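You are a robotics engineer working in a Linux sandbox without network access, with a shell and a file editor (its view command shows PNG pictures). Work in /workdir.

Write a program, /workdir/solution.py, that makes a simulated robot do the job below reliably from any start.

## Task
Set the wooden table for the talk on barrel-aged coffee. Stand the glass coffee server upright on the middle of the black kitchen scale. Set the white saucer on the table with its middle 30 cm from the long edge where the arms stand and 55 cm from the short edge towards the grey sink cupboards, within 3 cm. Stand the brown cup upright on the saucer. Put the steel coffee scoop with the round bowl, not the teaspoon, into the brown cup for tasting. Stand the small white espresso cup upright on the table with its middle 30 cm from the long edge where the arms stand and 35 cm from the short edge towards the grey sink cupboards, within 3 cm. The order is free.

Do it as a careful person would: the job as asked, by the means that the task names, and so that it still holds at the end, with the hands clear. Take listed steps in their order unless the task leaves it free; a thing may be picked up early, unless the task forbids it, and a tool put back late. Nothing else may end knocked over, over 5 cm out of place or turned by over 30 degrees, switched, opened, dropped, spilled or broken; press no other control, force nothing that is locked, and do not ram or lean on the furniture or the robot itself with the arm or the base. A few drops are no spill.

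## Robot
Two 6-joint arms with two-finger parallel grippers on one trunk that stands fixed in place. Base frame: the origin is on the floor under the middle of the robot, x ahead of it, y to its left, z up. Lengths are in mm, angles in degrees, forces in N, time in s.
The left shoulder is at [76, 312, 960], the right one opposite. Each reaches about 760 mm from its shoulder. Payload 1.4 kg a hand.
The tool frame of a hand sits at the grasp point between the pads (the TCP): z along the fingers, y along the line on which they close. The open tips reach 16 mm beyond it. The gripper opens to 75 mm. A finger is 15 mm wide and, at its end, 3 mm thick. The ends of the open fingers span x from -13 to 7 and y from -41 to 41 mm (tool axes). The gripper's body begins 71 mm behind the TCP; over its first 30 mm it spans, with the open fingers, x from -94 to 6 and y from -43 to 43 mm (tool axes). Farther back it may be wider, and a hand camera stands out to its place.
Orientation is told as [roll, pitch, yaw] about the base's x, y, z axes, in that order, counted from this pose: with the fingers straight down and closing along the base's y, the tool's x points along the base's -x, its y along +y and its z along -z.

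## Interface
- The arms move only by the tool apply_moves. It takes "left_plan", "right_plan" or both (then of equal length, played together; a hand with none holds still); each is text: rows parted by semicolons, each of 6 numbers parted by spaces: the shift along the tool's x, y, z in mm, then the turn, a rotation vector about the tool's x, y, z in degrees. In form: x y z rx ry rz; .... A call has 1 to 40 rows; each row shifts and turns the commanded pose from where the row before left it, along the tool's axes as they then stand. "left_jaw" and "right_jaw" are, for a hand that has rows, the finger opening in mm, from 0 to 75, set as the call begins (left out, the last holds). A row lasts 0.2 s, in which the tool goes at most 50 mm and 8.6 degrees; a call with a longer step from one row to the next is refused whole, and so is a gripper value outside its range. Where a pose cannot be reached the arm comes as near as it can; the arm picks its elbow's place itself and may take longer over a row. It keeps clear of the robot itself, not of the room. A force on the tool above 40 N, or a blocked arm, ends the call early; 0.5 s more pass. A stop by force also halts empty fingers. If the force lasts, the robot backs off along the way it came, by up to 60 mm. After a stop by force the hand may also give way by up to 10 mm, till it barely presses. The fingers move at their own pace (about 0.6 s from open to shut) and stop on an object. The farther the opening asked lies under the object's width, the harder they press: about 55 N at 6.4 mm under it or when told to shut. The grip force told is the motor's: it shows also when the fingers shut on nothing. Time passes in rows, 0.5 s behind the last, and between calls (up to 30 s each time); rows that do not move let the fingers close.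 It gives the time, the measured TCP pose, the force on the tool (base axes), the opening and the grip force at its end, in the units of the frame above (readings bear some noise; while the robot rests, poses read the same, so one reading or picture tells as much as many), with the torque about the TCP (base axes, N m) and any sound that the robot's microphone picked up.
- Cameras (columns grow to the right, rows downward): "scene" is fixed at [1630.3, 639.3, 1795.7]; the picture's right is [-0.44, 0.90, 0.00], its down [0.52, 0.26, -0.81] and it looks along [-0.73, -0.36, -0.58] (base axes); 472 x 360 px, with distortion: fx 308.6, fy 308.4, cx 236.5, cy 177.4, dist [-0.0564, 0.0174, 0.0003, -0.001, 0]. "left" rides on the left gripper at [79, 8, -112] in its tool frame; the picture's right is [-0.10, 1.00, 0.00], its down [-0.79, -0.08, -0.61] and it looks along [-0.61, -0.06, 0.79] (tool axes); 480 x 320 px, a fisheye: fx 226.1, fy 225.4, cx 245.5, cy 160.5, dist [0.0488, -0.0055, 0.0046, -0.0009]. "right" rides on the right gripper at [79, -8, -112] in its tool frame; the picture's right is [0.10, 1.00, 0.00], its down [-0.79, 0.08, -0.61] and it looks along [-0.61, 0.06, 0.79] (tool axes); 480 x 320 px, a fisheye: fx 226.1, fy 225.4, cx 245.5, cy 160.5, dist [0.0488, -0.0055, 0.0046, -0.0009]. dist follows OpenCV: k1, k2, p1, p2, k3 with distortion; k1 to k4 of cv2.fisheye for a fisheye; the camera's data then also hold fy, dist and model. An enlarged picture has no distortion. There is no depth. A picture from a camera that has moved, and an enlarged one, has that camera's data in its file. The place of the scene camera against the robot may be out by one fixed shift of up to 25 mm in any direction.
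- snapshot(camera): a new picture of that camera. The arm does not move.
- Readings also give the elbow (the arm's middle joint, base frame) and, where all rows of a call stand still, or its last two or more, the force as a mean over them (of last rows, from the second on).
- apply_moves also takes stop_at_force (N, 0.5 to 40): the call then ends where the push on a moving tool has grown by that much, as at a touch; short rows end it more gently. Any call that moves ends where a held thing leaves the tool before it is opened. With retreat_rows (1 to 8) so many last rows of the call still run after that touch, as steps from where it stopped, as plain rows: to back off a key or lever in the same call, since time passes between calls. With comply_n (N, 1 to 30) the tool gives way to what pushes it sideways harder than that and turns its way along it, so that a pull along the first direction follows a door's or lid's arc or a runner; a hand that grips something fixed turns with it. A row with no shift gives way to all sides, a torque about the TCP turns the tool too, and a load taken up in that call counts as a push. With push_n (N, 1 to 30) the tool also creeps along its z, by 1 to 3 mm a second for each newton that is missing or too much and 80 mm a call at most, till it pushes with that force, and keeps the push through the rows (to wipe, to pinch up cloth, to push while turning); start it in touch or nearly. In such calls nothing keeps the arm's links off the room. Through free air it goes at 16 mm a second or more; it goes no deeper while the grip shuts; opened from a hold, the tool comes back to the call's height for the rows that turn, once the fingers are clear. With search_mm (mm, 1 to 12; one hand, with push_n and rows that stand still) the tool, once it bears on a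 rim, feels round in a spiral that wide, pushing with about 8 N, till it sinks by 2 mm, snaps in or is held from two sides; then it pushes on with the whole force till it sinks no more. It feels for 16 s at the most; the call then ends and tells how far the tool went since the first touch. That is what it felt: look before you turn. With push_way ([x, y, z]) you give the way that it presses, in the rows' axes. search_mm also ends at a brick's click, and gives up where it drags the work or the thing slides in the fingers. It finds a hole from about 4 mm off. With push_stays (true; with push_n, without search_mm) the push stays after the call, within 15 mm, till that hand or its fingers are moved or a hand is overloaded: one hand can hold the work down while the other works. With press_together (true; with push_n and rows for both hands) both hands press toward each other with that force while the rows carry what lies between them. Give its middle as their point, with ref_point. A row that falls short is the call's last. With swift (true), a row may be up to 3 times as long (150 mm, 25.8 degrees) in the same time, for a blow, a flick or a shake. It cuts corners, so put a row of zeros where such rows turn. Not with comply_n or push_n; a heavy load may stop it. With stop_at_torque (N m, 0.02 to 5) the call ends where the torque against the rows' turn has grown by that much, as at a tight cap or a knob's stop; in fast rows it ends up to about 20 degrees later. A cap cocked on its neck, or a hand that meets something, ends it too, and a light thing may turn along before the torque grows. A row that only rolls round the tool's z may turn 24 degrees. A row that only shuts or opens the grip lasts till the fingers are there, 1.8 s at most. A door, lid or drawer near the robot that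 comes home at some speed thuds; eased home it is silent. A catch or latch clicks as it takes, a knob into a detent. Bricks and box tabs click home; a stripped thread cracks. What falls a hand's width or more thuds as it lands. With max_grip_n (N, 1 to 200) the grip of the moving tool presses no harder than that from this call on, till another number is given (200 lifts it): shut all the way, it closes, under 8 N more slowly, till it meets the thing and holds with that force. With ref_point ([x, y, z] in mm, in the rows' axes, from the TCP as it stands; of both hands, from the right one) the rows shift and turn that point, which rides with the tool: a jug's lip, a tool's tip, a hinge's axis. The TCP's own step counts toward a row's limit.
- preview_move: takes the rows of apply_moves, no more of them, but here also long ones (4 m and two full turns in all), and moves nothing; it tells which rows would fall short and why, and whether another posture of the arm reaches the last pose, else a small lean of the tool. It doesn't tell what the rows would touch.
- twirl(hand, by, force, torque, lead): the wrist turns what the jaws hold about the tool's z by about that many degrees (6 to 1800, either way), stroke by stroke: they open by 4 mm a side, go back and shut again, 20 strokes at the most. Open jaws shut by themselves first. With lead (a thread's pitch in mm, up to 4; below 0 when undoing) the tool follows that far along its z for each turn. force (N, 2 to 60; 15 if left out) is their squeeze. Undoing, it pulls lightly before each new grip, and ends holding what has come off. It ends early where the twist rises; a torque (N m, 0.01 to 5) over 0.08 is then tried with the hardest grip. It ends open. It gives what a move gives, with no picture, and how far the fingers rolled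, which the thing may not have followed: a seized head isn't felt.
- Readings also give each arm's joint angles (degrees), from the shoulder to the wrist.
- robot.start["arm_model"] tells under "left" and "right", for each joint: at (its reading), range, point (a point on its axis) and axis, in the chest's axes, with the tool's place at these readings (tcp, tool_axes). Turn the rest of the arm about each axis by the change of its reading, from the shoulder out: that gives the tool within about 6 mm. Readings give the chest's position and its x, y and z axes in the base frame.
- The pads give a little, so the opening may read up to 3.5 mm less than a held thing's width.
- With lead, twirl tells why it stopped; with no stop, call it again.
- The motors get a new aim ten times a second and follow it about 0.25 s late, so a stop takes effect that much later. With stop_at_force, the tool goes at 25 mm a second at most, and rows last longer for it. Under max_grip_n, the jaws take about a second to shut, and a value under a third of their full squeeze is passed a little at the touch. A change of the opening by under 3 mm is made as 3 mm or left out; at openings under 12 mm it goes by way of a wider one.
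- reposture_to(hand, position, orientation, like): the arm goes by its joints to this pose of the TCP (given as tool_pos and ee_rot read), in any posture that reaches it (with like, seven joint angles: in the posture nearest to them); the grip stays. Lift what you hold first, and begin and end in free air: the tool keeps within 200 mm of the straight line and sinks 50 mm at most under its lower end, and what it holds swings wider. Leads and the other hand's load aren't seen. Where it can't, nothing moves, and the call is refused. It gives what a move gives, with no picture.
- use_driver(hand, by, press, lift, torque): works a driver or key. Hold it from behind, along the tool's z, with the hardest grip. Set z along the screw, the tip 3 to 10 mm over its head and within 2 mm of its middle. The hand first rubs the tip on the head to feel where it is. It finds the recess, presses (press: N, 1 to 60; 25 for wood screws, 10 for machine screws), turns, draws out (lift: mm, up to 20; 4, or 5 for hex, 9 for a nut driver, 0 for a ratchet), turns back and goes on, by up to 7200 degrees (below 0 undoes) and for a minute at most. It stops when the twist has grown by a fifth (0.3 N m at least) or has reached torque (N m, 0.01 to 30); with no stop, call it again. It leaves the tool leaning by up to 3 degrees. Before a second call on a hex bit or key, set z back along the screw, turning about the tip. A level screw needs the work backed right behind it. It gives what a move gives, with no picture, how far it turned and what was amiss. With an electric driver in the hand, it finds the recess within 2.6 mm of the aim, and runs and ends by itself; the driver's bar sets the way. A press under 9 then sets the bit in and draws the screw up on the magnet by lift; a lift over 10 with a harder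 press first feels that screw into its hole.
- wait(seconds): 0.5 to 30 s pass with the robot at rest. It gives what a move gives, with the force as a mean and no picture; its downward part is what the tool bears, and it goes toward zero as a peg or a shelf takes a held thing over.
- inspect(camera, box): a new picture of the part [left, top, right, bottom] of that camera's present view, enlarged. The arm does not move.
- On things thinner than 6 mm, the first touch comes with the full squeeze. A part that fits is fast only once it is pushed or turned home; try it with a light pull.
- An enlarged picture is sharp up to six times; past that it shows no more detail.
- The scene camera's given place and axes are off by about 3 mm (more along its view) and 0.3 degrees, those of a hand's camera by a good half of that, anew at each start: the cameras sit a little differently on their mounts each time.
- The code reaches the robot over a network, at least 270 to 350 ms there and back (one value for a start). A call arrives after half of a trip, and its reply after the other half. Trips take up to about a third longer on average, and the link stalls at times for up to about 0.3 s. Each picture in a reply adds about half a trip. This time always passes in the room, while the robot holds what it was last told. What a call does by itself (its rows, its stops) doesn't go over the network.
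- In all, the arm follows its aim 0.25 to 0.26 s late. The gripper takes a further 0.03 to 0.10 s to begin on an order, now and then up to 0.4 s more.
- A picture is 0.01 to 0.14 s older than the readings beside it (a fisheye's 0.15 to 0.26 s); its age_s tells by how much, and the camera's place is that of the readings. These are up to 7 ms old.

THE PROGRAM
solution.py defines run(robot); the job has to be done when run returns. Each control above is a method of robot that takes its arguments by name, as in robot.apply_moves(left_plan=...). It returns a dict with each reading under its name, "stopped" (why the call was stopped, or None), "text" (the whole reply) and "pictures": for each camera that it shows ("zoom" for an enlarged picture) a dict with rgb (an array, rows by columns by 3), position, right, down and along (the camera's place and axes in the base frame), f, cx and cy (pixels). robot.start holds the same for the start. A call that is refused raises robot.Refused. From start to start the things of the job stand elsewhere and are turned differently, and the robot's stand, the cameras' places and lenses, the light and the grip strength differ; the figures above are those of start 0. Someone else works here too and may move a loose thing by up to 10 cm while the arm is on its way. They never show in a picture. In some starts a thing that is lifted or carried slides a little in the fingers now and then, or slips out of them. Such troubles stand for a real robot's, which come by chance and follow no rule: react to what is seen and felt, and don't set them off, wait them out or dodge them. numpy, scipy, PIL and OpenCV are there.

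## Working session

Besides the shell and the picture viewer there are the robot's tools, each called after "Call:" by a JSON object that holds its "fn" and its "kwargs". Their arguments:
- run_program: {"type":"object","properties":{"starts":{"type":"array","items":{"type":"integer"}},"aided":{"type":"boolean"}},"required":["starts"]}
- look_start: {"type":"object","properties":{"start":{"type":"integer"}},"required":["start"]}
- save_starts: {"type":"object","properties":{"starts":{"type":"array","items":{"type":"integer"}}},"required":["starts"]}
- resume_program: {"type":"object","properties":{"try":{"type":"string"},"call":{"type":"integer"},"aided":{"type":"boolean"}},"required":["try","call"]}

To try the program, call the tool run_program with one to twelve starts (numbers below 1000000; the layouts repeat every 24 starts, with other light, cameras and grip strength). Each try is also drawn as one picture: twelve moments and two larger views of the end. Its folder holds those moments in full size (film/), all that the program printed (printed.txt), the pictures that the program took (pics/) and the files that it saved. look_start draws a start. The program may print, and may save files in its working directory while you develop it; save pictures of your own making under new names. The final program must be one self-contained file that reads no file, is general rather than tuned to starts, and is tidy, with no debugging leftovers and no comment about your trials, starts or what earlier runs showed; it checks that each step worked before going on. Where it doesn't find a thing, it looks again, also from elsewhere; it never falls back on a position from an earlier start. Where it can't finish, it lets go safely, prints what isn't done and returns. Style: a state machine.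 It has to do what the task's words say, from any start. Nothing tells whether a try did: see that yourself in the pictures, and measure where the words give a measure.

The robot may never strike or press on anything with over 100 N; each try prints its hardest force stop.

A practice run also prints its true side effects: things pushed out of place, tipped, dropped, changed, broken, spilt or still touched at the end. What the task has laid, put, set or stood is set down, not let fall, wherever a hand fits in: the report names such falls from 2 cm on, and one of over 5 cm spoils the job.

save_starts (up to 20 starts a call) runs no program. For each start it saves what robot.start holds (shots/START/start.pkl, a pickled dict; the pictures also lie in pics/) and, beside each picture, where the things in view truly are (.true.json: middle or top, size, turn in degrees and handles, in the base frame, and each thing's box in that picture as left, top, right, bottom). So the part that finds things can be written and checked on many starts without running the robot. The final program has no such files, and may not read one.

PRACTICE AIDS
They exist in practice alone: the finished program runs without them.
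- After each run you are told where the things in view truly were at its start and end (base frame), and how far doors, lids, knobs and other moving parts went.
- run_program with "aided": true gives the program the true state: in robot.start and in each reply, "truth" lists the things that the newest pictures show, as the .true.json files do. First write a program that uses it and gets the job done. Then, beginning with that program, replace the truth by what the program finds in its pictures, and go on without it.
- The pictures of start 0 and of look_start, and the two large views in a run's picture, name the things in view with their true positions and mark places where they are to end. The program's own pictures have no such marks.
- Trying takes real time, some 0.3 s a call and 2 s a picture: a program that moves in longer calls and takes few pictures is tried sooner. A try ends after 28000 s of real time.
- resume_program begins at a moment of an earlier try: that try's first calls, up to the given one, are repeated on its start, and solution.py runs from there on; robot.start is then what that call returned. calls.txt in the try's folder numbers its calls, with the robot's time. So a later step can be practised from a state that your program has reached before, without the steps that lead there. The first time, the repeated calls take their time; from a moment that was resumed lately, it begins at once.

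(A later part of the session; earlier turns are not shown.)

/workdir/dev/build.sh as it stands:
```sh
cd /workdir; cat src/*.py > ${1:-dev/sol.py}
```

```bash
cd /workdir; ls; wc -l src/*.py; cat dev/mk.sh; cat src/00_head.py src/10_arm.py
```

```text
dev
pics
runs
shots
solution.py
src
src_old1
start0
   89 src/00_head.py
  151 src/10_arm.py
  231 src/20_pics.py
   58 src/25_grips.py
  254 src/30_things.py
  126 src/40_rig.py
  250 src/50_plan.py
  110 src/55_scene.py
  349 src/60_job.py
 1618 total
cd /workdir; bash dev/build.sh; cat src/*.py dev/x7.py > solution.py; python3 -c "import solution"
"""Set the table for the coffee talk.

The work is done in the table frame: x, y as in the robot's base frame, z above the table top,
in mm and degrees.  The scene camera is fitted to the table's edges and maps the wood grain.
The hand cameras find their true place on that map, which corrects the soft arms' readings.
A state machine then moves one thing at a time and checks each step by sight and by feel.
"""
import contextlib
import copy
import itertools
from dataclasses import dataclass, field, replace
from enum import Enum

import cv2
import numpy as np
from scipy.spatial.transform import Rotation

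TABLE_HEIGHT = 900.0
TABLE_SIZE = np.array([1000.0, 1200.0])
TABLE_THICKNESS = 40.0
HANDS = ("left", "right")


# ---------------------------------------------------------------- geometry

def shift(x=0.0, y=0.0, z=0.0):
    """Translation as a 4x4 pose; arrays give a stack of poses."""
    x, y, z = np.broadcast_arrays(x, y, z)
    pose = np.tile(np.eye(4), x.shape + (1, 1))
    pose[..., 0, 3], pose[..., 1, 3], pose[..., 2, 3] = x, y, z
    return pose


def turn(axis, degrees):
    """Rotation about "x", "y" or "z" as a 4x4 pose; an array gives a stack of poses."""
    angle = np.radians(degrees)
    i, j = {"x": (1, 2), "y": (2, 0), "z": (0, 1)}[axis]
    pose = np.tile(np.eye(4), np.shape(angle) + (1, 1))
    pose[..., i, i] = pose[..., j, j] = np.cos(angle)
    pose[..., j, i] = np.sin(angle)
    pose[..., i, j] = -np.sin(angle)
    return pose


def apply(pose, points):
    """Points (m, 3) under a pose or a stack of poses."""
    return points @ np.swapaxes(pose[..., :3, :3], -1, -2) + pose[..., None, :3, 3]


def nudge(pose, change):
    """The pose shifted by change[:3] and turned about itself by change[3:], in table axes."""
    change = np.asarray(change, float)
    moved = np.array(np.broadcast_to(pose, change.shape[:-1] + (4, 4)))
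    moved[..., :3, :3] = Rotation.from_rotvec(change[..., 3:], degrees=True).as_matrix() @ pose[:3, :3]
    moved[..., :3, 3] += change[..., :3]
    return moved


def difference(start, end):
    """The change with which nudge() leads from start to end."""
    spin = Rotation.from_matrix(end[..., :3, :3] @ np.swapaxes(start[..., :3, :3], -1, -2))
    return np.concatenate([end[..., :3, 3] - start[..., :3, 3], spin.as_rotvec(degrees=True)], -1)


def norm(vectors):
    return np.linalg.norm(vectors, axis=-1)


def wrap(degrees):
    return (degrees + 180.0) % 360.0 - 180.0


def heading(vector):
    return np.degrees(np.arctan2(vector[..., 1], vector[..., 0]))


def grid(*axes):
    """All combinations of the values, one flat array for each axis."""
    return [values.ravel() for values in np.meshgrid(*axes, indexing="ij")]


def ring(radius, height, angles):
    angles = np.radians(angles)
    return np.stack([radius * np.cos(angles), radius * np.sin(angles), np.full(len(angles), height)], -1)


DOWN = turn("y", 180.0)


# ---------------------------------------------------------------- the arms

UPPER_ARM, FOREARM, FOREARM_RISE, WRIST = 264.0, 245.0, 60.0, 74.0
TOOL_OFFSET = np.array([44.0, 0.0, 166.3])
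JOINT_LOW = np.array([-147.0, -87.0, -70.0, -87.0, -87.0, -117.0])
JOINT_HIGH = np.array([147.0, 117.0, 84.0, 87.0, 87.0, 117.0])
STIFFNESS = np.array([80.0, 100.0, 90.0, 10.0, 10.0, 10.0])
ERROR_SPREAD = np.array([1.0, 1.0, 1.0, 3.0, 3.0, 4.0, 15.0, 15.0, 5.0])
NO_LOAD = np.zeros(4)


def link_frames(side, joints):
    """Frames of shoulder, elbow, wrist pitch, wrist yaw and tool; side is 1 left, -1 right."""
    q = np.moveaxis(joints, -1, 0)
    shoulder = shift(60.0, 300.0 * side, 960.0 - TABLE_HEIGHT) @ turn("z", q[0]) @ shift(20.0) @ turn("y", q[1])
    elbow = shoulder @ shift(z=UPPER_ARM) @ turn("y", q[2])
    pitch = elbow @ shift(FOREARM, 0.0, FOREARM_RISE) @ turn("y", q[3])
    yaw = pitch @ shift(WRIST) @ turn("z", q[4])
    tool = yaw @ turn("x", q[5]) @ turn("y", 90.0) @ shift(*TOOL_OFFSET)
    return shoulder, elbow, pitch, yaw, tool


def solve_joints(side, tool):
    """Joint angles for tool poses; the elbow is stretched where the arm is too short."""
    wrist = tool[..., :3, 3] - tool[..., :3, :3] @ TOOL_OFFSET - [60.0, 300.0 * side, 960.0 - TABLE_HEIGHT]
    swing = heading(wrist)
    rest = turn("z", -swing) @ tool @ turn("y", -90.0)
    pitch = np.arctan2(-rest[..., 2, 0], rest[..., 0, 0])
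    yaw = np.arcsin(np.clip(rest[..., 1, 0], -1.0, 1.0))
    roll = np.arctan2(-rest[..., 1, 2], rest[..., 1, 1])
    out = norm(wrist[..., :2]) - 20.0 - WRIST * np.cos(pitch)
    up = wrist[..., 2] + WRIST * np.sin(pitch)
    span, lower = np.hypot(out, up), np.hypot(FOREARM, FOREARM_RISE)
    bend = np.arccos(np.minimum((UPPER_ARM ** 2 + span ** 2 - lower ** 2) / (2 * UPPER_ARM * span), 1.0))
    lean = np.arctan2(out, up) - bend
    slope = np.arctan2(FOREARM_RISE, FOREARM) - np.arctan2(up - UPPER_ARM * np.cos(lean), out - UPPER_ARM * np.sin(lean))
    return np.stack([swing, *np.degrees([lean, slope - lean, pitch - slope, yaw, roll])], -1)


def gripper_parts(gap):
    """Points on the edges of the two fingers and of the gripper's body, in the tool frame."""
    finger = np.array([(x, gap / 2 + y, z) for xs, thickness, z in (((-8.0, 7.0), 3.5, 17.0), ((-90.0, 7.0), 24.0, -58.0),
                                                                    ((-90.0, 7.0), 24.0, -71.0))
                       for x in xs for y in (0.0, thickness)])
    body = np.stack(grid([-94.0, 6.0], [-50.0, 50.0], [-62.0, -125.0]), -1)
    return [np.linspace(corners[:, None], corners[None], 8).reshape(-1, 3)
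            for corners in (finger, finger * [1, -1, 1], body)]


class Arm:
    """One arm: its readings, its commanded pose, and how its true pose differs from the readings."""

    def __init__(self, robot, hand):
        self.hand = hand
        self.side = 1.0 if hand == "left" else -1.0
        self.take_readings(robot.start)
        self.start_afresh()
        self.mount = np.linalg.inv(self.read_pose) @ camera_pose(robot.start["pictures"][hand])
        self.error = np.zeros(9)
        self.sightings = []

    def start_afresh(self):
        """Take the measured pose for the commanded one."""
        self.command, self.aim = self.read_pose, self.joints
        self.bias, self.load = np.zeros(6), NO_LOAD

    def take_readings(self, reply):
        roll, pitch, yaw = reply[f"{self.hand}_ee_rot"]
        place = np.array(reply[f"{self.hand}_tool_pos"]) - [0.0, 0.0, TABLE_HEIGHT]
        self.read_pose = shift(*place) @ turn("z", yaw) @ turn("y", pitch) @ turn("x", roll) @ DOWN
        self.readings = list(reply[f"{self.hand}_joint angles"])
        q, side = self.readings, self.side
        self.joints = np.array([-side * q[0], q[1], q[3] - 90.0, q[4], side * (q[5] - 90.0), -side * q[6]])
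        self.gap = reply[f"{self.hand}_finger_gap"]

    def joints_of(self, shot):
        """The joint readings that belong to a picture of the hand camera."""
        return solve_joints(self.side, camera_pose(shot) @ np.linalg.inv(self.mount))

    def frames(self, joints, error=None):
        """True link frames at these joint readings."""
        error = self.error if error is None else error
        return [shift(*error[6:]) @ frame for frame in link_frames(self.side, joints + error[:6])]

    def pose(self, joints=None):
        return self.frames(self.joints if joints is None else joints)[-1]

    def solve(self, pose):
        """Joint readings at which the tool truly has this pose."""
        return solve_joints(self.side, shift(*-self.error[6:]) @ pose) - self.error[:6]

    def solve_near(self, pose, most_lean=9.0):
        """Like solve, but the tool leans forward where the wrist cannot bend further down."""
        joints, leaned, lean = self.solve(pose), np.array(pose), 0.0
        for _ in range(3):
            lean = np.clip(lean + 0.8 * (joints[..., 3] - JOINT_HIGH[3] + 3.0), 0.0, most_lean)
            if not np.any(lean):
                break
            swing = joints[..., 0]
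            leaned[..., :3, :3] = (turn("z", swing) @ turn("y", -lean) @ turn("z", -swing) @ pose)[..., :3, :3]
            joints = self.solve(leaned)
        return joints

    def learn(self, joints, camera, spread):
        """Fit the joint and base errors to all measured poses of the hand camera, trusting outliers less."""
        floor = np.diag(np.array([1.0, 1.0, 1.0, 0.2, 0.2, 0.2]) ** 2)
        self.sightings.append((joints, camera, np.linalg.inv(4.0 * spread + floor)))
        joints, cameras, sureness = (np.array(values) for values in zip(*self.sightings))
        for tolerance in (1000.0, 100.0, 30.0, 10.0, 10.0, 10.0):
            poses = [self.frames(joints, self.error + step)[-1] @ self.mount
                     for step in np.vstack([np.zeros(9), 0.1 * np.eye(9)])]
            slope = np.stack([difference(poses[0], moved) for moved in poses[1:]], -1) / 0.1
            miss = difference(poses[0], cameras)
            weight = 1.0 / (1.0 + np.einsum("ni,nij,nj->n", miss, sureness, miss) / tolerance)
            trusted = np.einsum("n,nik,nij->nkj", weight, slope, sureness)
            self.error = self.error + np.linalg.solve(
                np.einsum("nkj,njl->kl", trusted, slope) + np.diag(ERROR_SPREAD ** -2.0),
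                np.einsum("nkj,nj->k", trusted, miss) - self.error / ERROR_SPREAD ** 2)

    def sag(self, joints, loads):
        """What the joints give under loads: weight times its centre (x, y, z, 1) in the tool frame."""
        heights = link_frames(self.side, joints[:, None] + 0.1 * np.vstack([np.zeros(6), np.eye(6)]))[-1][..., 2, :]
        energy = np.einsum("nki,ni->nk", heights, loads) / 1000.0
        return np.degrees((energy[:, 1:] - energy[:, :1]) / np.radians(0.1) / STIFFNESS)

    def command_rows(self, path):
        """Rows for apply_moves through these joint angles; the commanded pose moves on to their end."""
        rows = []
        for pose in link_frames(self.side, path)[-1]:
            step = np.round(difference(np.eye(4), np.linalg.inv(self.command) @ pose), 2)
            rows.append(" ".join(f"{value:.2f}" for value in step))
            self.command = self.command @ nudge(np.eye(4), step)
        return ";".join(rows)


def pace(side, waypoints, step):
    """Joint angles for each row along the waypoints, at most step mm apart, easing in and out."""
    knots = np.arange(len(waypoints))
    fine = np.linspace(0, knots[-1], 24 * knots[-1] + 1)
    joints = np.stack([np.interp(fine, knots, values) for values in waypoints.T], -1)
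    poses = link_frames(side, joints)[-1]
    change = difference(poses[:-1], poses[1:])
    length = np.r_[0.0, np.cumsum(np.maximum(norm(change[:, :3]), 5.7 * norm(change[:, 3:])) + 1e-6)]
    speeds = np.ones(1)
    while speeds.sum() * step < length[-1]:
        count = np.arange(len(speeds) + 1)
        speeds = np.minimum(1.0, 0.4 * (1 + np.minimum(count, count[::-1])))
    along = np.cumsum(speeds) / speeds.sum() * length[-1]
    return np.stack([np.interp(along, length, values) for values in joints.T], -1)
```

```bash
cd /workdir; cat src/40_rig.py src/50_plan.py
```

```text
# ---------------------------------------------------------------- the robot's controls

class Interrupted(Exception):
    """A move was stopped, or a check on the way failed."""


class Rig:
    """Moves the arms and takes pictures whose poses are known in the table frame."""

    def __init__(self, robot):
        self.robot = robot
        self.arms = [Arm(robot, hand) for hand in HANDS]
        self.overview = None
        self.table = None

    def take_readings(self, reply):
        for arm in self.arms:
            arm.take_readings(reply)

    def move(self, arm, path, step=44.0, jaw=None, bias=None, load=None):
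        """Take an arm through a list of joint angles; a new bias or load is blended in on the way."""
        waypoints = np.vstack([arm.aim, path])
        biases = np.linspace(arm.bias, arm.bias if bias is None else bias, len(waypoints))
        loads = np.linspace(arm.load, arm.load if load is None else load, len(waypoints))
        commanded = np.clip(waypoints + biases + arm.sag(waypoints, loads), JOINT_LOW, JOINT_HIGH)
        commanded[0] = solve_joints(arm.side, arm.command)
        rows = pace(arm.side, commanded, step)
        arm.aim, arm.bias, arm.load = waypoints[-1], biases[-1], loads[-1]
        options = {} if jaw is None else {f"{arm.hand}_jaw": float(jaw)}
        for first in range(0, len(rows), 40):
            options[f"{arm.hand}_plan"] = arm.command_rows(rows[first:first + 40])
            try:
                reply = self.robot.apply_moves(**options)
            except self.robot.Refused as refusal:
                self.halt(arm, refusal)
            self.take_readings(reply)
            lag = difference(arm.read_pose, arm.command)
            if reply["stopped"] or "out of reach" in reply["text"] or norm(lag[:3]) > 60.0 or norm(lag[3:]) > 15.0:
                self.halt(arm, reply["stopped"] or f"the {arm.hand} arm fell short")

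    def halt(self, arm, reason):
        """Make the pose where a move broke off the commanded one, and report the trouble."""
        arm.start_afresh()
        angles = Rotation.from_matrix((arm.command @ DOWN)[:3, :3]).as_euler("xyz", degrees=True)
        position = arm.command[:3, 3] + [0.0, 0.0, TABLE_HEIGHT]
        with contextlib.suppress(self.robot.Refused):
            self.take_readings(self.robot.reposture_to(hand=arm.hand, position=position.tolist(),
                                                       orientation=angles.tolist(), like=arm.readings))
        raise Interrupted(reason)

    def settle(self, arm, rounds=3):
        """Add to the command until the soft arm stands where it was sent."""
        for _ in range(rounds):
            miss = difference(arm.pose(), arm.pose(arm.aim))
            if norm(miss[:3]) < 1.5 and norm(miss[3:]) < 1.0:
                return
            self.move(arm, [arm.aim], step=15.0, bias=np.clip(arm.bias + 0.8 * (arm.aim - arm.joints), -6.0, 6.0))

    def glide(self, arm, pose, step, most_lean=9.0, **options):
        """Take the tool along a straight line from where it was last sent to this pose."""
        start = arm.pose(arm.aim)
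        line = nudge(start, np.linspace(0.2, 1.0, 5)[:, None] * difference(start, pose))
        self.move(arm, arm.solve_near(line, most_lean), step, **options)

    def jaws(self, arm, opening):
        """Open or shut the fingers and give them time to get there."""
        self.move(arm, [arm.aim], jaw=opening)
        self.move(arm, [arm.aim])

    def find_table(self):
        """Fit the scene camera to the table and map the grain."""
        shot = self.robot.snapshot(camera="scene")["pictures"]["scene"]
        self.overview = Picture(shot, camera_pose(shot))
        self.table = Table(self.overview)
        pictures = self.scan(800.0)
        self.table.fit_edges([self.overview] + pictures)
        self.table.start_map()
        for picture in pictures:
            self.table.add_to_map(picture)

    def enlarge(self, low, high):
        """An enlarged scene picture of the box between two pixels, with the arms left out."""
        height, width = self.overview.visible.shape
        size = np.minimum(np.ceil(high - low), [width, height])
        low = np.clip(np.floor(low), 0, [width, height] - size)
        reply = self.robot.inspect(camera="scene", box=[int(value) for value in (*low, *(low + size))])
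        return Picture(reply["pictures"]["zoom"], self.table.camera).without(
            [body for arm in self.arms for body in arm_outlines(arm)])

    def close_up(self, place, reach=110.0):
        """An enlarged scene picture of what stands around this place."""
        corners = np.stack(grid([-reach, reach], [-reach, reach], [0.0, 130.0]), -1) + [*place, 0.0]
        pixels = self.overview.project(corners, self.table.camera)
        return self.enlarge(pixels.min(0), pixels.max(0))

    def scan(self, depth):
        """Enlarged scene pictures that cover the table up to this far from the arms' edge."""
        x, y = grid(np.arange(-30.0, depth, 30.0), np.arange(-30.0, TABLE_SIZE[1] + 31.0, 30.0))
        pixels = self.overview.project(np.stack([x + self.table.corner[0], y + self.table.corner[1], 0 * x], -1))
        height, width = self.overview.visible.shape
        pixels = pixels[((pixels > 0) & (pixels < [width, height])).all(1)]
        size = np.array([width, height]) * np.clip(self.overview.shot["f"] / 1100.0, 0.2, 0.34)
        pictures = []
        while len(pixels) > 6:
            top = pixels[:, 1].min()
            low = np.array([pixels[pixels[:, 1] < top + size[1] - 12, 0].min(), top]) - 4
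            pictures.append(self.enlarge(low, low + size))
            pixels = pixels[~((pixels > low) & (pixels < low + size - 8)).all(1)]
        return pictures

    def look(self, arm):
        """A picture of the hand camera, with the hand itself left out."""
        return self.hand_picture(arm, self.robot.snapshot(camera=arm.hand)["pictures"][arm.hand])

    @staticmethod
    def hand_picture(arm, shot):
        tool = arm.pose(arm.joints_of(shot))
        return Picture(shot, tool @ arm.mount).without([(apply(tool, part), 0.0) for part in gripper_parts(arm.gap)])

    def calibrate(self, arm, picture):
        """Correct what is known of the arm's true pose by the grain in a picture of its camera."""
        fit = self.table.locate(picture)
        if fit is not None:
            arm.learn(arm.joints_of(picture.shot), *fit)


# ---------------------------------------------------------------- room to move

def hand_balls(gap):
    """Balls (x, y, z, radius) in the tool frame that fill the fingers, and those that fill the rest."""
    fingers = [(x, side * (gap / 2 + radius), z, radius)
               for z, radius, xs in ((14.0, 2.0, (-6.0, 5.0)), (-5.0, 4.5, (-25.0, 2.0)),
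                                     (-28.0, 8.0, (-48.0, -24.0, -1.0)), (-56.0, 12.0, (-78.0, -42.0, -6.0)))
               for x in xs for side in (-1, 1)]
    rail = [(x, y, -86.0, 18.0) for x in (-78.0, -44.0, -10.0) for y in (-28.0, 28.0)]
    rest = [(-44.0, 0.0, -120.0, 36.0), (-44.0, 0.0, -166.0, 44.0),
            (10.0, 0.0, -120.0, 14.0), (45.0, 0.0, -120.0, 14.0), (84.0, 0.0, -118.0, 27.0)]
    return np.array(fingers), np.array(rail + rest)


UPPER_ARM_BALLS = np.array([(0.0, 0.0, z, 44.0) for z in np.linspace(0.0, UPPER_ARM, 6)])
FOREARM_BALLS = np.array([(x, 0.0, FOREARM_RISE, 40.0) for x in np.linspace(45.0, FOREARM, 5)])


def carry_balls(pose, balls):
    moved = apply(pose, balls[:, :3])
    return np.concatenate([moved, np.broadcast_to(balls[:, 3:], moved.shape[:-1] + (1,))], -1)


def thing_balls(thing):
    points = [ring(radius, height, AROUND[::2]) for radius, height in thing.discs]
    points += [thing.handle[0][::3]] if thing.handle else []
    return np.pad(np.vstack(points), ((0, 0), (0, 1)), constant_values=2.0)


def block_distance(thing, points):
    """Distance of points, given in the thing's frame, from its blocks; below zero inside."""
    x, y, z = np.moveaxis(points.astype(np.float32), -1, 0)
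    least = np.inf
    for middle, length, width, radius, top in thing.blocks:
        side = np.hypot((abs(x - middle) - length).clip(0.0), (abs(y) - width).clip(0.0)) - radius
        least = np.minimum(least, np.hypot(side.clip(0.0), (z - top).clip(0.0)) + np.maximum(side, z - top).clip(None, 0.0))
    return least


def clearance(balls, things):
    """For each set of balls, the least room between it and the things."""
    least = np.full(balls.shape[:-2], 200.0)
    for thing in things:
        distance = block_distance(thing, apply(np.linalg.inv(thing.pose), balls[..., :3]))
        least = np.minimum(least, (distance - balls[..., 3]).min(-1))
    return least


def arm_balls(arm, joints, gap):
    """The fingers' balls, and those of the rest of the hand and of the arm, at these joint readings."""
    shoulder, elbow, _, _, tool = arm.frames(joints)
    fingers, rest = (carry_balls(tool, balls) for balls in hand_balls(gap))
    return fingers, np.concatenate([rest, carry_balls(elbow, FOREARM_BALLS), carry_balls(shoulder, UPPER_ARM_BALLS)], -2)


def arm_outlines(arm):
    """Convex bodies, as (points, margin), that cover the arm where it stands."""
    parts = [(apply(arm.pose(), part), 3.0) for part in gripper_parts(arm.gap)]
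    return parts + [(ball[None, :3], ball[3] + 3.0) for ball in arm_balls(arm, arm.joints, arm.gap)[1]]


def arm_clearance(arm, joints, gap, things, touched=()):
    """Room between the arm and the things, the table and itself; the fingers may touch some things."""
    fingers, rest = arm_balls(arm, joints, gap)
    camera, upper_arm = rest[..., 10:11, :], rest[..., -len(UPPER_ARM_BALLS):, :]
    own = (norm(upper_arm[..., :3] - camera[..., :3]) - upper_arm[..., 3] - camera[..., 3]).min(-1)
    table = np.where((rest[..., :11, 2] - rest[..., :11, 3]).min(-1) < 0.0, 0.0, 200.0)
    return np.min([own, table, clearance(rest, things),
                   clearance(fingers, [thing for thing in things if thing not in touched])], 0)


def slack(joints):
    """Degrees that are left to the nearest joint limit or to a nearly stretched elbow."""
    left = np.minimum(joints - JOINT_LOW, JOINT_HIGH - joints).min(-1)
    return np.minimum(left + 1.0, 0.6 * (joints[..., 2] - JOINT_LOW[2] - 8.0))


def shortfall(value, least, ample):
    """A cost that is 0 at an ample value, 1 at the least one and infinite below."""
    return np.where(value < least, np.inf, ((ample - value).clip(0.0) / (ample - least)) ** 2)


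def raised(joints, degrees):
    return joints - np.multiply.outer(degrees, [0.0, 1.0, 0.0, 0.0, 0.0, 0.0])


def hovering(joints):
    """The posture from which the hand comes down to this one."""
    return raised(joints, 7.0)


def route(arm, start, end, gap, things):
    """Waypoints for an empty hand from one posture to another, clear of the things."""
    ways = [np.array([start, (2 * start + end) / 3, (start + 2 * end) / 3, end])]
    for first, last in itertools.product((0.0, 12.0, 24.0, 36.0), repeat=2):
        ways.append(np.array([start, raised(start, first), raised(end, last), end]))
    ways = np.array(ways)
    share = np.linspace(0.1, 0.9, 7)[:, None, None, None]
    samples = ways[:, :-1] * (1 - share) + ways[:, 1:] * share
    lowest = arm_balls(arm, samples, gap)[0][..., 2].min(-1)
    room = np.minimum(arm_clearance(arm, samples, gap, things), lowest)
    length = abs(np.diff(ways, axis=1)).max(-1).sum(-1)
    best = np.argmin((((60.0 - room).clip(0.0) / 30.0) ** 4).mean((0, 2)) + length / 200.0)
    return ways[best, 1:]


# ---------------------------------------------------------------- planning one thing's way

@dataclass
class Transfer:
    """One pick and place: who holds the thing how, where it goes, and by which poses."""
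    thing: Thing
    arm: Arm
    grip: int
    goal: np.ndarray
    way: np.ndarray
    cost: float
    holding: bool = False
    lowering: bool = False
    reroutes: int = 0

    @property
    def hold(self):
        return self.thing.grips.holds[self.grip]

    @property
    def entry(self):
        return self.thing.grips.entries[self.grip]

    @property
    def slides(self):
        return self.grip < self.thing.grips.sliding

    @property
    def load(self):
        centre = np.linalg.inv(self.hold) @ [0.0, 0.0, 0.4 * self.thing.discs[-1][1], 1.0]
        return NO_LOAD if self.slides else self.thing.weight * centre


def hold_costs(arm, thing, poses, others, support=None):
    """Costs, by pose of the thing and by grip, of coming to it and holding it there."""
    grips = thing.grips
    tools = poses[:, None] @ grips.holds
    held = arm.solve(tools)
    costs = shortfall(slack(held), 1.0, 14.0)
    costs[poses[:, 2, 3] > 3.0, :grips.sliding] = np.inf
    reached = np.nonzero(np.isfinite(costs))
    entered = arm.solve_near(poses[reached[0]] @ grips.entries[reached[1]])
    joints = np.stack([held[reached], entered, hovering(entered)])
    room = arm_clearance(arm, joints, grips.opening, others, [support]).min(0, initial=200.0)
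    costs[reached] += shortfall(room, 8.0, 40.0) + shortfall(slack(entered), 0.0, 3.0)
    return costs


def ways_between(arm, thing, grip, start, goal):
    """Possible ways of a thing: up, across at some height and with some bow, and down; and their costs."""
    hold, lifts = thing.grips.holds[grip], float(grip >= thing.grips.sliding)
    ends, middle, bow = grid([0.0, 35.0, 70.0], [0.0, 30.0, 65.0, 110.0], [0.0, -70.0, 70.0, -140.0, 140.0, -220.0, 220.0])
    share = np.linspace(0.0, 1.0, 17)
    first, last = (shift(z=lifts * (thing.lift if pose[2, 3] > 3.0 else 25.0)) @ pose for pose in (start, goal))
    change = difference(first, last)
    if thing.upright:
        line = nudge(first, share[:, None] * change)
    else:
        joints = arm.solve_near(np.array([first, last]) @ hold)
        line = arm.pose(joints[0] + share[:, None] * (joints[1] - joints[0])) @ np.linalg.inv(hold)
    level = np.interp(share, [0.0, 0.6, 1.0], [first[2, 3], max(first[2, 3], last[2, 3]), last[2, 3]])
    arch = np.sin(np.pi * share)
    rise = level - line[:, 2, 3] + ends[:, None] + middle[:, None] * np.minimum(1.0, 1.6 * arch)
    aside = bow[:, None] * arch / (norm(change[:2]) + 20.0)
    return shift(-aside * change[1], aside * change[0], lifts * rise) @ line, (ends + middle) / 110.0 + abs(bow) / 400.0


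def best_way(arm, thing, grip, start, goal, others, table):
    """The cheapest way on which this arm can carry the thing, and its cost."""
    ways, costs = ways_between(arm, thing, grip, start, goal)
    joints = arm.solve_near(ways @ thing.grips.holds[grip])
    costs = costs + 0.5 * shortfall(slack(joints).min(1), 0.0, 10.0)
    usable = np.isfinite(costs) & (abs(np.diff(joints, axis=1)).max((1, 2)) < 30.0)
    usable &= table.margin(ways[..., :3, 3]).min(1) > 0.0
    if not usable.any():
        return None, np.inf
    ways, joints, costs = ways[usable], joints[usable], costs[usable]
    room = np.minimum(arm_clearance(arm, joints, 10.0, others), clearance(carry_balls(ways, thing_balls(thing)), others))
    costs = costs + shortfall(room.min(1), 8.0, 30.0)
    return ways[np.argmin(costs)], costs.min()


def best_transfer(arms, table, thing, goals, goal_costs, around, support=None, held_by=None):
    """The best single pick and place of the thing to one of the goal poses, or None; held_by: a grip it is in."""
    others = [other for other in around if other.upright or other.rests_on is not thing]
    options = []
    for arm in arms:
        pick = hold_costs(arm, thing, thing.pose[None], around, thing.rests_on)[0] + thing.grips.costs
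        if held_by is not None:
            pick = np.where(np.arange(len(pick)) == held_by, 0.0, np.inf)
        if np.isfinite(pick).any() and len(goals):
            swing = abs(difference(thing.pose, goals)[:, 5]) if thing.upright else 0.0
            costs = hold_costs(arm, thing, goals, others, support) + pick + (goal_costs + swing / 400.0)[:, None]
            order = np.argsort(costs, axis=None)[:60]
            options += [(costs.flat[k], arm, *np.unravel_index(k, costs.shape)) for k in order if np.isfinite(costs.flat[k])]
    best = None
    for count, (cost, arm, goal, grip) in enumerate(sorted(options, key=lambda option: option[0])):
        if best is not None and (cost > best.cost or count > 25):
            break
        way, more = best_way(arm, thing, grip, thing.pose, goals[goal], others, table)
        if cost + more < (np.inf if best is None else best.cost):
            best = Transfer(thing, arm, grip, goals[goal], way, cost + more)
    return best


def free_spots(table, thing, others, kept_free=()):
    """Poses on the bare table where the thing can wait, clear of the others and of the given balls."""
    yaws = np.arange(0.0, 360.0, 30.0) if thing.handle else [0.0]
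    x, y, yaw = grid(np.arange(60.0, 360.0, 50.0), np.arange(100.0, TABLE_SIZE[1] - 99.0, 50.0), yaws)
    spots = shift(x + table.corner[0], y + table.corner[1]) @ turn("z", yaw)
    balls = carry_balls(spots, thing_balls(thing))
    room = np.minimum(clearance(balls, others), table.margin(balls).min(-1) + 10.0)
    if len(kept_free):
        inside = block_distance(thing, apply(np.linalg.inv(spots), kept_free[:, :3])) - kept_free[:, 3]
        room = np.minimum(room, inside.min(-1))
    costs = shortfall(room, 25.0, 60.0) + norm(spots[:, :2, 3] - thing.place) / 500.0
    keep = np.argsort(costs)[:min(np.isfinite(costs).sum(), 60000 // len(thing.grips.holds))]
    return spots[keep], costs[keep]


def best_relay(arms, table, thing, goals, goal_costs, others, support):
    """The best move to a spot from which new grips, or the other arm, lead on to the goal; or None."""
    spots, costs = free_spots(table, thing, others)
    if not len(spots) or not len(goals):
        return None
    holds = np.hstack([hold_costs(arm, thing, spots, others) + thing.grips.costs / 2 for arm in arms])
    finish = np.hstack([hold_costs(arm, thing, goals, others, support) + thing.grips.costs / 2 for arm in arms])
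    onward = (holds + (finish + goal_costs[:, None]).min(0)).min(1, initial=np.inf)
    onward = np.minimum(onward, (holds + (holds + (costs + onward)[:, None]).min(0, initial=np.inf)).min(1) + 3.0)
    useful = np.isfinite(onward)
    return best_transfer(arms, table, thing, spots[useful], (costs + 1.5 * onward)[useful], others)


def swept_balls(transfer):
    """Balls that fill the room which a transfer takes up."""
    arm, thing = transfer.arm, transfer.thing
    ends = np.array([thing.pose, transfer.goal])
    poses = np.concatenate([ends, transfer.way[::2]])
    joints = arm.solve_near(np.concatenate([poses @ transfer.hold, ends @ transfer.entry]))
    balls = np.concatenate([part.reshape(-1, 4) for part in (*arm_balls(arm, joints, thing.grips.opening),
                                                             carry_balls(poses, thing_balls(thing)))])
    return balls[balls[:, 2] - balls[:, 3] < 150.0]
```

```bash
cd /workdir; cat src/60_job.py
```

```text
# ---------------------------------------------------------------- the job

SAUCER_SPOT = (300.0, 550.0)
ESPRESSO_SPOT = (300.0, 350.0)
HELD_GAP = (1.0, 17.0)
MOST_TRIES, MOST_TROUBLES, MOST_LOOKS = 9, 25, 14

PARKED = np.array([75.0, -30.0, 30.0, 50.0, 0.0, 0.0])
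ALOFT = np.array([0.0, -8.0, -4.0, 78.0, 0.0, 0.0])
LOOKOUTS = np.array([(-10.0, -8.0, -4.0, 78.0, 0.0, 0.0), (-25.0, 10.0, -22.0, 84.0, 35.0, 90.0),
                     (-40.0, 25.0, -40.0, 84.0, 20.0, 40.0), (-5.0, 20.0, -35.0, 84.0, -30.0, -100.0)])


def mirrored(arm, joints):
    """A posture that is given for the left arm, for this arm."""
    return joints * [arm.side, 1.0, 1.0, 1.0, arm.side, arm.side]


def aloft(joints):
    """The high posture that is swung the same way as these joints."""
    return np.r_[joints[0], ALOFT[1:]]


def standing_at(point):
    """Upright poses at a point, turned every way, and their costs."""
    goals = shift(*point) @ turn("z", np.arange(0.0, 360.0, 7.5))
    return goals, np.zeros(len(goals))


def leaning_in(cup):
    """Poses of the scoop with its bowl low in the cup and its handle over the rim, and their costs."""
    around, roll = grid(AROUND, [-75.0, -50.0, -25.0, 0.0, 25.0, 50.0, 75.0])
    pitch = 32.0 - 14.0 * np.cos(np.radians(roll))
    bowl = shift(*cup.pose[:3, 3]) @ turn("z", around) @ shift(-10.0, 0.0, 33.0)
    return bowl @ turn("y", -pitch) @ turn("x", roll) @ turn("y", -9.4) @ shift(z=-12.0), (roll / 75.0) ** 2


class State(Enum):
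    """Each state is run by the method of Job that has its value for a name."""
    UNFOLD = "unfold"
    LOOK_AROUND = "look_around"
    SURVEY = "survey"
    CHOOSE = "choose"
    APPROACH = "approach"
    GRASP = "grasp"
    LIFT = "lift"
    CARRY = "carry"
    SET_DOWN = "set_down"
    LET_GO = "let_go"
    BACK_OFF = "back_off"
    PARK = "park"
    RECOVER = "recover"
    REPORT = "report"
    DONE = "done"


class Job:
    """The state machine; each state's method returns the next state."""

    def __init__(self, robot):
        self.rig = Rig(robot)
        self.scene = Scene(self.rig)
        self.scale, self.saucer, self.cup, self.server, self.espresso, self.scoop = self.scene.things
        self.transfer = None
        self.hand_views = []
        self.looks = 0
        self.dead_ends = 0
        self.troubles = 0

    def run(self):
        state = State.UNFOLD
        while state is not State.DONE:
            try:
                state = getattr(self, state.value)()
            except (Interrupted, self.rig.robot.Refused) as trouble:
                print(f"{state.value}: {trouble}")
                self.troubles += 1
                state = State.RECOVER if self.troubles < 2 * MOST_TROUBLES else State.REPORT

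    # ------------------------------------------------ what is left to do

    def goal_point(self, thing):
        if thing.belongs_on:
            return thing.belongs_on.seat_point
        return np.r_[self.rig.table.point(*(SAUCER_SPOT if thing is self.saucer else ESPRESSO_SPOT)), 0.0]

    def in_place(self, thing):
        """Whether the thing is where it belongs; after several tries, or under a load, a little less exactly."""
        if thing.pose is None or thing.rests_on is not thing.belongs_on:
            return False
        if thing.rests_on and thing.rests_on.pose is None:
            return False
        if thing is self.scoop:
            return True
        settled = thing.tries > 3 or any(other.rests_on is thing for other in self.scene.things)
        return norm(thing.place - self.goal_point(thing)[:2]) < (13.0 if thing.rests_on else 15.0) * (1.6 if settled else 1.0)

    def open_tasks(self):
        return [thing for thing in self.scene.things if thing.grips and not self.in_place(thing)]

    def has_a_base(self, thing):
        """Whether all that belongs under the thing is in its place."""
        base = thing.belongs_on
        if base is self.scale:
            return base.pose is not None
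        return base is None or self.in_place(base) and self.has_a_base(base)

    # ------------------------------------------------ planning

    def goals_for(self, thing, others):
        """The thing's goal poses that are clear of the others, and their costs."""
        base = thing.belongs_on
        goals, costs = leaning_in(base) if thing is self.scoop else standing_at(self.goal_point(thing))
        beside = [other for other in others
                  if other.rests_on is not thing and (base is None or other not in (base, base.rests_on))]
        costs = costs + shortfall(clearance(carry_balls(goals, thing_balls(thing)), beside), 10.0, 40.0)
        return goals[np.isfinite(costs)], costs[np.isfinite(costs)]

    def plan(self, planner, thing, *without):
        others = self.scene.known(thing, *without)
        return planner(self.rig.arms, self.rig.table, thing, *self.goals_for(thing, others), others, thing.belongs_on)

    def plan_clearing(self, thing, blocker):
        """Move the blocker aside, if that opens a way for the thing."""
        without = [other for other in self.scene.things if other is blocker or blocker in stack_under(other)]
        then = self.plan(best_transfer, thing, *without) or self.plan(best_relay, thing, *without)
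        if then is None:
            return None
        others = self.scene.known(blocker)
        spots = free_spots(self.rig.table, blocker, others, swept_balls(then))
        first = best_transfer(self.rig.arms, self.rig.table, blocker, *spots, others)
        return first and replace(first, cost=first.cost + then.cost + 3.0 * self.in_place(blocker))

    def next_transfer(self, things):
        """The best move for one of these things: straight to its goal, by way of a stop, or clearing its way."""
        blockers = [thing for thing in self.scene.known(self.scale) if thing.tries < MOST_TRIES]
        stages = ((self.plan(best_transfer, thing) for thing in things),
                  (self.plan(best_relay, thing) for thing in things),
                  (self.plan_clearing(thing, other) for thing in things for other in blockers
                   if other not in (thing, thing.belongs_on)))
        for stage in stages:
            transfers = [transfer for transfer in stage if transfer]
            if transfers:
                return min(transfers, key=lambda transfer: transfer.cost + transfer.thing.tries)
        return None

    def reroute(self, to_goal):
        """Plan anew for the thing in the hand: on to its goal, or to a free spot, or else straight down."""
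        old, thing = self.transfer, self.transfer.thing
        others, pose = self.scene.known(thing), old.arm.pose(old.arm.aim) @ np.linalg.inv(old.hold)
        below = replace(thing, pose=shift(z=-min(pose[2, 3], 25.0)) @ pose)
        choices = [(*free_spots(self.rig.table, below, others), others, None)]
        if to_goal and self.has_a_base(thing):
            choices.insert(0, (*self.goals_for(thing, others), others, thing.belongs_on))
        for choice in choices if old.reroutes < 4 else ():
            new = best_transfer([old.arm], self.rig.table, below, *choice, held_by=old.grip)
            if new:
                old.goal, old.way = new.goal, new.way
                old.reroutes += 1
                return State.CARRY
        old.goal = shift(z=-pose[2, 3]) @ pose
        return State.SET_DOWN

    # ------------------------------------------------ moving and checking

    def travel(self, arm, posture, opening):
        """Take an empty hand to a posture, by way of a high one."""
        high = aloft(posture if abs(posture[0]) < abs(arm.aim[0]) else arm.aim)
        legs = [route(arm, start, end, opening, self.scene.known()) for start, end in ((arm.aim, high), (high, posture))]
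        self.rig.move(arm, np.vstack(legs), jaw=opening, bias=np.zeros(6), load=NO_LOAD)

    def before_the_hand(self):
        """The thing's exact pose, if possible as the hand sees it; None if it has left its place."""
        thing = self.transfer.thing
        pose = self.scene.sight(thing, [self.rig.close_up(thing.place, 160.0)])
        if pose is None or norm(pose[:2, 3] - thing.place) < STAYED:
            closer, score = polish(thing, thing.pose, [self.rig.look(self.transfer.arm)], reach=3.0, rise=2.0)
            if score > CLEARLY_SEEN:
                return closer
            if pose is not None and (pose is not thing.pose or score > FAINTLY_SEEN):
                return pose
        print(f"the {thing.name} is not before the hand")
        return None

    def check_hold(self):
        """Make sure that the thing is still in the fingers, and note where it is now."""
        thing, arm = self.transfer.thing, self.transfer.arm
        if not HELD_GAP[0] < arm.gap < HELD_GAP[1]:
            raise Interrupted(f"the {thing.name} is not in the fingers")
        self.scene.put(thing, arm.pose() @ np.linalg.inv(self.transfer.hold))
        thing.rests_on = None

    # ------------------------------------------------ the states

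    def unfold(self):
        """Raise both hands, park them beside the table, and measure the table."""
        for arm in self.rig.arms:
            pose = arm.pose()
            self.rig.glide(arm, shift(z=max(0.0, 125.0 - pose[2, 3])) @ pose, 44.0, most_lean=25.0)
            self.rig.move(arm, [raised(arm.aim, 20.0), mirrored(arm, PARKED)])
        self.rig.find_table()
        return State.LOOK_AROUND

    def look_around(self):
        """Look down on the table with each hand, which also finds the arms' true poses."""
        self.hand_views = []
        for arm in self.rig.arms:
            views = []
            for lookout in LOOKOUTS + [12.0 * np.sin(2.0 * self.looks), 0.0, 0.0, 0.0, 0.0, 0.0]:
                self.rig.move(arm, [mirrored(arm, lookout)], jaw=75.0)
                views.append(self.rig.look(arm))
                self.rig.calibrate(arm, views[-1])
            self.hand_views += [self.rig.hand_picture(arm, view.shot) for view in views if arm.sightings]
            self.rig.move(arm, [aloft(mirrored(arm, ALOFT + 20.0)), mirrored(arm, PARKED)])
        self.looks += 1
        return State.SURVEY

    def survey(self):
        """With the hands parked, find where everything stands now; where that is a surprise, look again."""
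        hand_views, self.hand_views = self.hand_views, []
        as_expected = self.scene.survey(hand_views)
        return State.CHOOSE if as_expected or hand_views or self.looks >= MOST_LOOKS else State.LOOK_AROUND

    def choose(self):
        """Pick the next move; the scoop comes last, so that its cup is not disturbed afterwards."""
        if not self.open_tasks() or self.troubles >= MOST_TROUBLES:
            return State.REPORT
        ready = [thing for thing in self.open_tasks()
                 if thing.pose is not None and thing.tries < MOST_TRIES and self.has_a_base(thing)]
        self.transfer = (self.next_transfer([thing for thing in ready if thing is not self.scoop])
                         or self.next_transfer([thing for thing in ready if thing is self.scoop]))
        if self.transfer is None:
            self.dead_ends += 1
            return State.LOOK_AROUND if self.dead_ends < 3 else State.REPORT
        self.transfer.thing.tries += 1
        return State.APPROACH

    def approach(self):
        """Bring the open hand before the thing, making sure on the way that nothing has moved."""
        transfer, thing, arm = self.transfer, self.transfer.thing, self.transfer.arm
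        entry = arm.solve_near(thing.pose @ transfer.entry)
        self.travel(arm, hovering(entry), thing.grips.opening)
        if self.scene.notice_moves():
            return State.PARK
        self.rig.move(arm, [entry], step=25.0)
        self.rig.settle(arm, 2)
        return State.GRASP

    def grasp(self):
        """Put the fingers around the thing where the hand sees it, look once more, and shut them."""
        transfer, thing, arm = self.transfer, self.transfer.thing, self.transfer.arm
        pose = self.before_the_hand()
        if pose is None:
            return State.BACK_OFF
        if thing is self.server:
            self.rig.glide(arm, pose @ transfer.entry, 12.0)
            self.rig.settle(arm, 1)
        self.rig.glide(arm, pose @ transfer.hold, 12.0)
        self.rig.settle(arm, 2)
        if self.before_the_hand() is None:
            return State.LET_GO
        self.rig.jaws(arm, 0.0)
        self.check_hold()
        transfer.holding = True
        return State.LIFT

    def lift(self):
        transfer, thing, arm = self.transfer, self.transfer.thing, self.transfer.arm
        if not transfer.slides:
            self.rig.move(arm, [arm.aim], load=transfer.load)
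            self.rig.glide(arm, transfer.way[0] @ transfer.hold, 10.0)
            self.rig.settle(arm, 2)
        self.check_hold()
        moved = self.scene.notice_moves(thing)
        return self.reroute(all(pose is not None for pose in moved.values())) if moved else State.CARRY

    def carry(self):
        transfer, thing, arm = self.transfer, self.transfer.thing, self.transfer.arm
        self.rig.move(arm, arm.solve_near(transfer.way @ transfer.hold), step=20.0, load=transfer.load)
        self.rig.settle(arm)
        self.check_hold()
        moved = self.scene.notice_moves(thing)
        return self.reroute(all(pose is not None for pose in moved.values())) if moved else State.SET_DOWN

    def set_down(self):
        """Lower the thing until it stands; if it is seen to stand beside its goal, raise it and aim better."""
        transfer, thing, arm = self.transfer, self.transfer.thing, self.transfer.arm
        transfer.lowering = True
        tool = shift(z=-1.0) @ transfer.goal @ transfer.hold
        for attempts_left in (2, 1, 0):
            self.rig.glide(arm, tool, 8.0)
            self.rig.settle(arm, 1)
            self.rig.move(arm, [arm.aim], step=8.0, load=NO_LOAD)
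            self.scene.put(thing, transfer.goal)
            if not thing.upright:
                break
            pose, score = polish(thing, thing.pose, self.scene.views_of(thing, [self.rig.close_up(thing.place)]), 8.0)
            miss = thing.place - pose[:2, 3]
            if score < CLEARLY_SEEN or norm(miss) < 7.0 or not attempts_left:
                break
            tool = shift(*miss) @ tool
            if not transfer.slides:
                self.rig.move(arm, [arm.aim], load=transfer.load)
                self.rig.glide(arm, shift(z=12.0) @ arm.pose(arm.aim), 8.0)
                self.rig.glide(arm, shift(z=12.0) @ tool, 8.0)
        return State.LET_GO

    def let_go(self):
        """Open the fingers and back out the way they came in."""
        transfer, arm = self.transfer, self.transfer.arm
        transfer.holding = False
        self.rig.jaws(arm, transfer.thing.grips.opening)
        self.rig.glide(arm, arm.pose(arm.aim) @ np.linalg.inv(transfer.hold) @ transfer.entry, 15.0)
        return State.BACK_OFF

    def back_off(self):
        arm = self.transfer.arm
        self.rig.move(arm, [hovering(arm.aim)], step=25.0, bias=np.zeros(6), load=NO_LOAD)
        return State.PARK

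    def park(self):
        self.transfer = None
        for arm in self.rig.arms:
            if abs(arm.aim - mirrored(arm, PARKED)).max() > 1.0:
                self.travel(arm, mirrored(arm, PARKED), max(arm.gap, 26.0))
        return State.SURVEY if self.looks else State.LOOK_AROUND

    def recover(self):
        """After a stop or a failed check: put down what is still held, and get the hand clear."""
        transfer = self.transfer
        if transfer is None:
            return State.UNFOLD if self.rig.table is None else State.PARK
        thing, arm = transfer.thing, transfer.arm
        thing.grips.costs[transfer.grip] += 0.5
        if transfer.holding and not transfer.lowering:
            if HELD_GAP[0] < arm.gap < HELD_GAP[1]:
                return self.reroute(to_goal=False)
            pose = arm.pose() @ np.linalg.inv(transfer.hold)
            self.scene.put(thing, shift(*pose[:2, 3]) @ turn("z", heading(pose[:, 0])))
        return State.LET_GO

    def report(self):
        for thing in self.open_tasks():
            print(f"not done: the {thing.name} " + ("was not found" if thing.pose is None else "is not in its place"))
        return State.DONE


def run(robot):
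    Job(robot).run()
```

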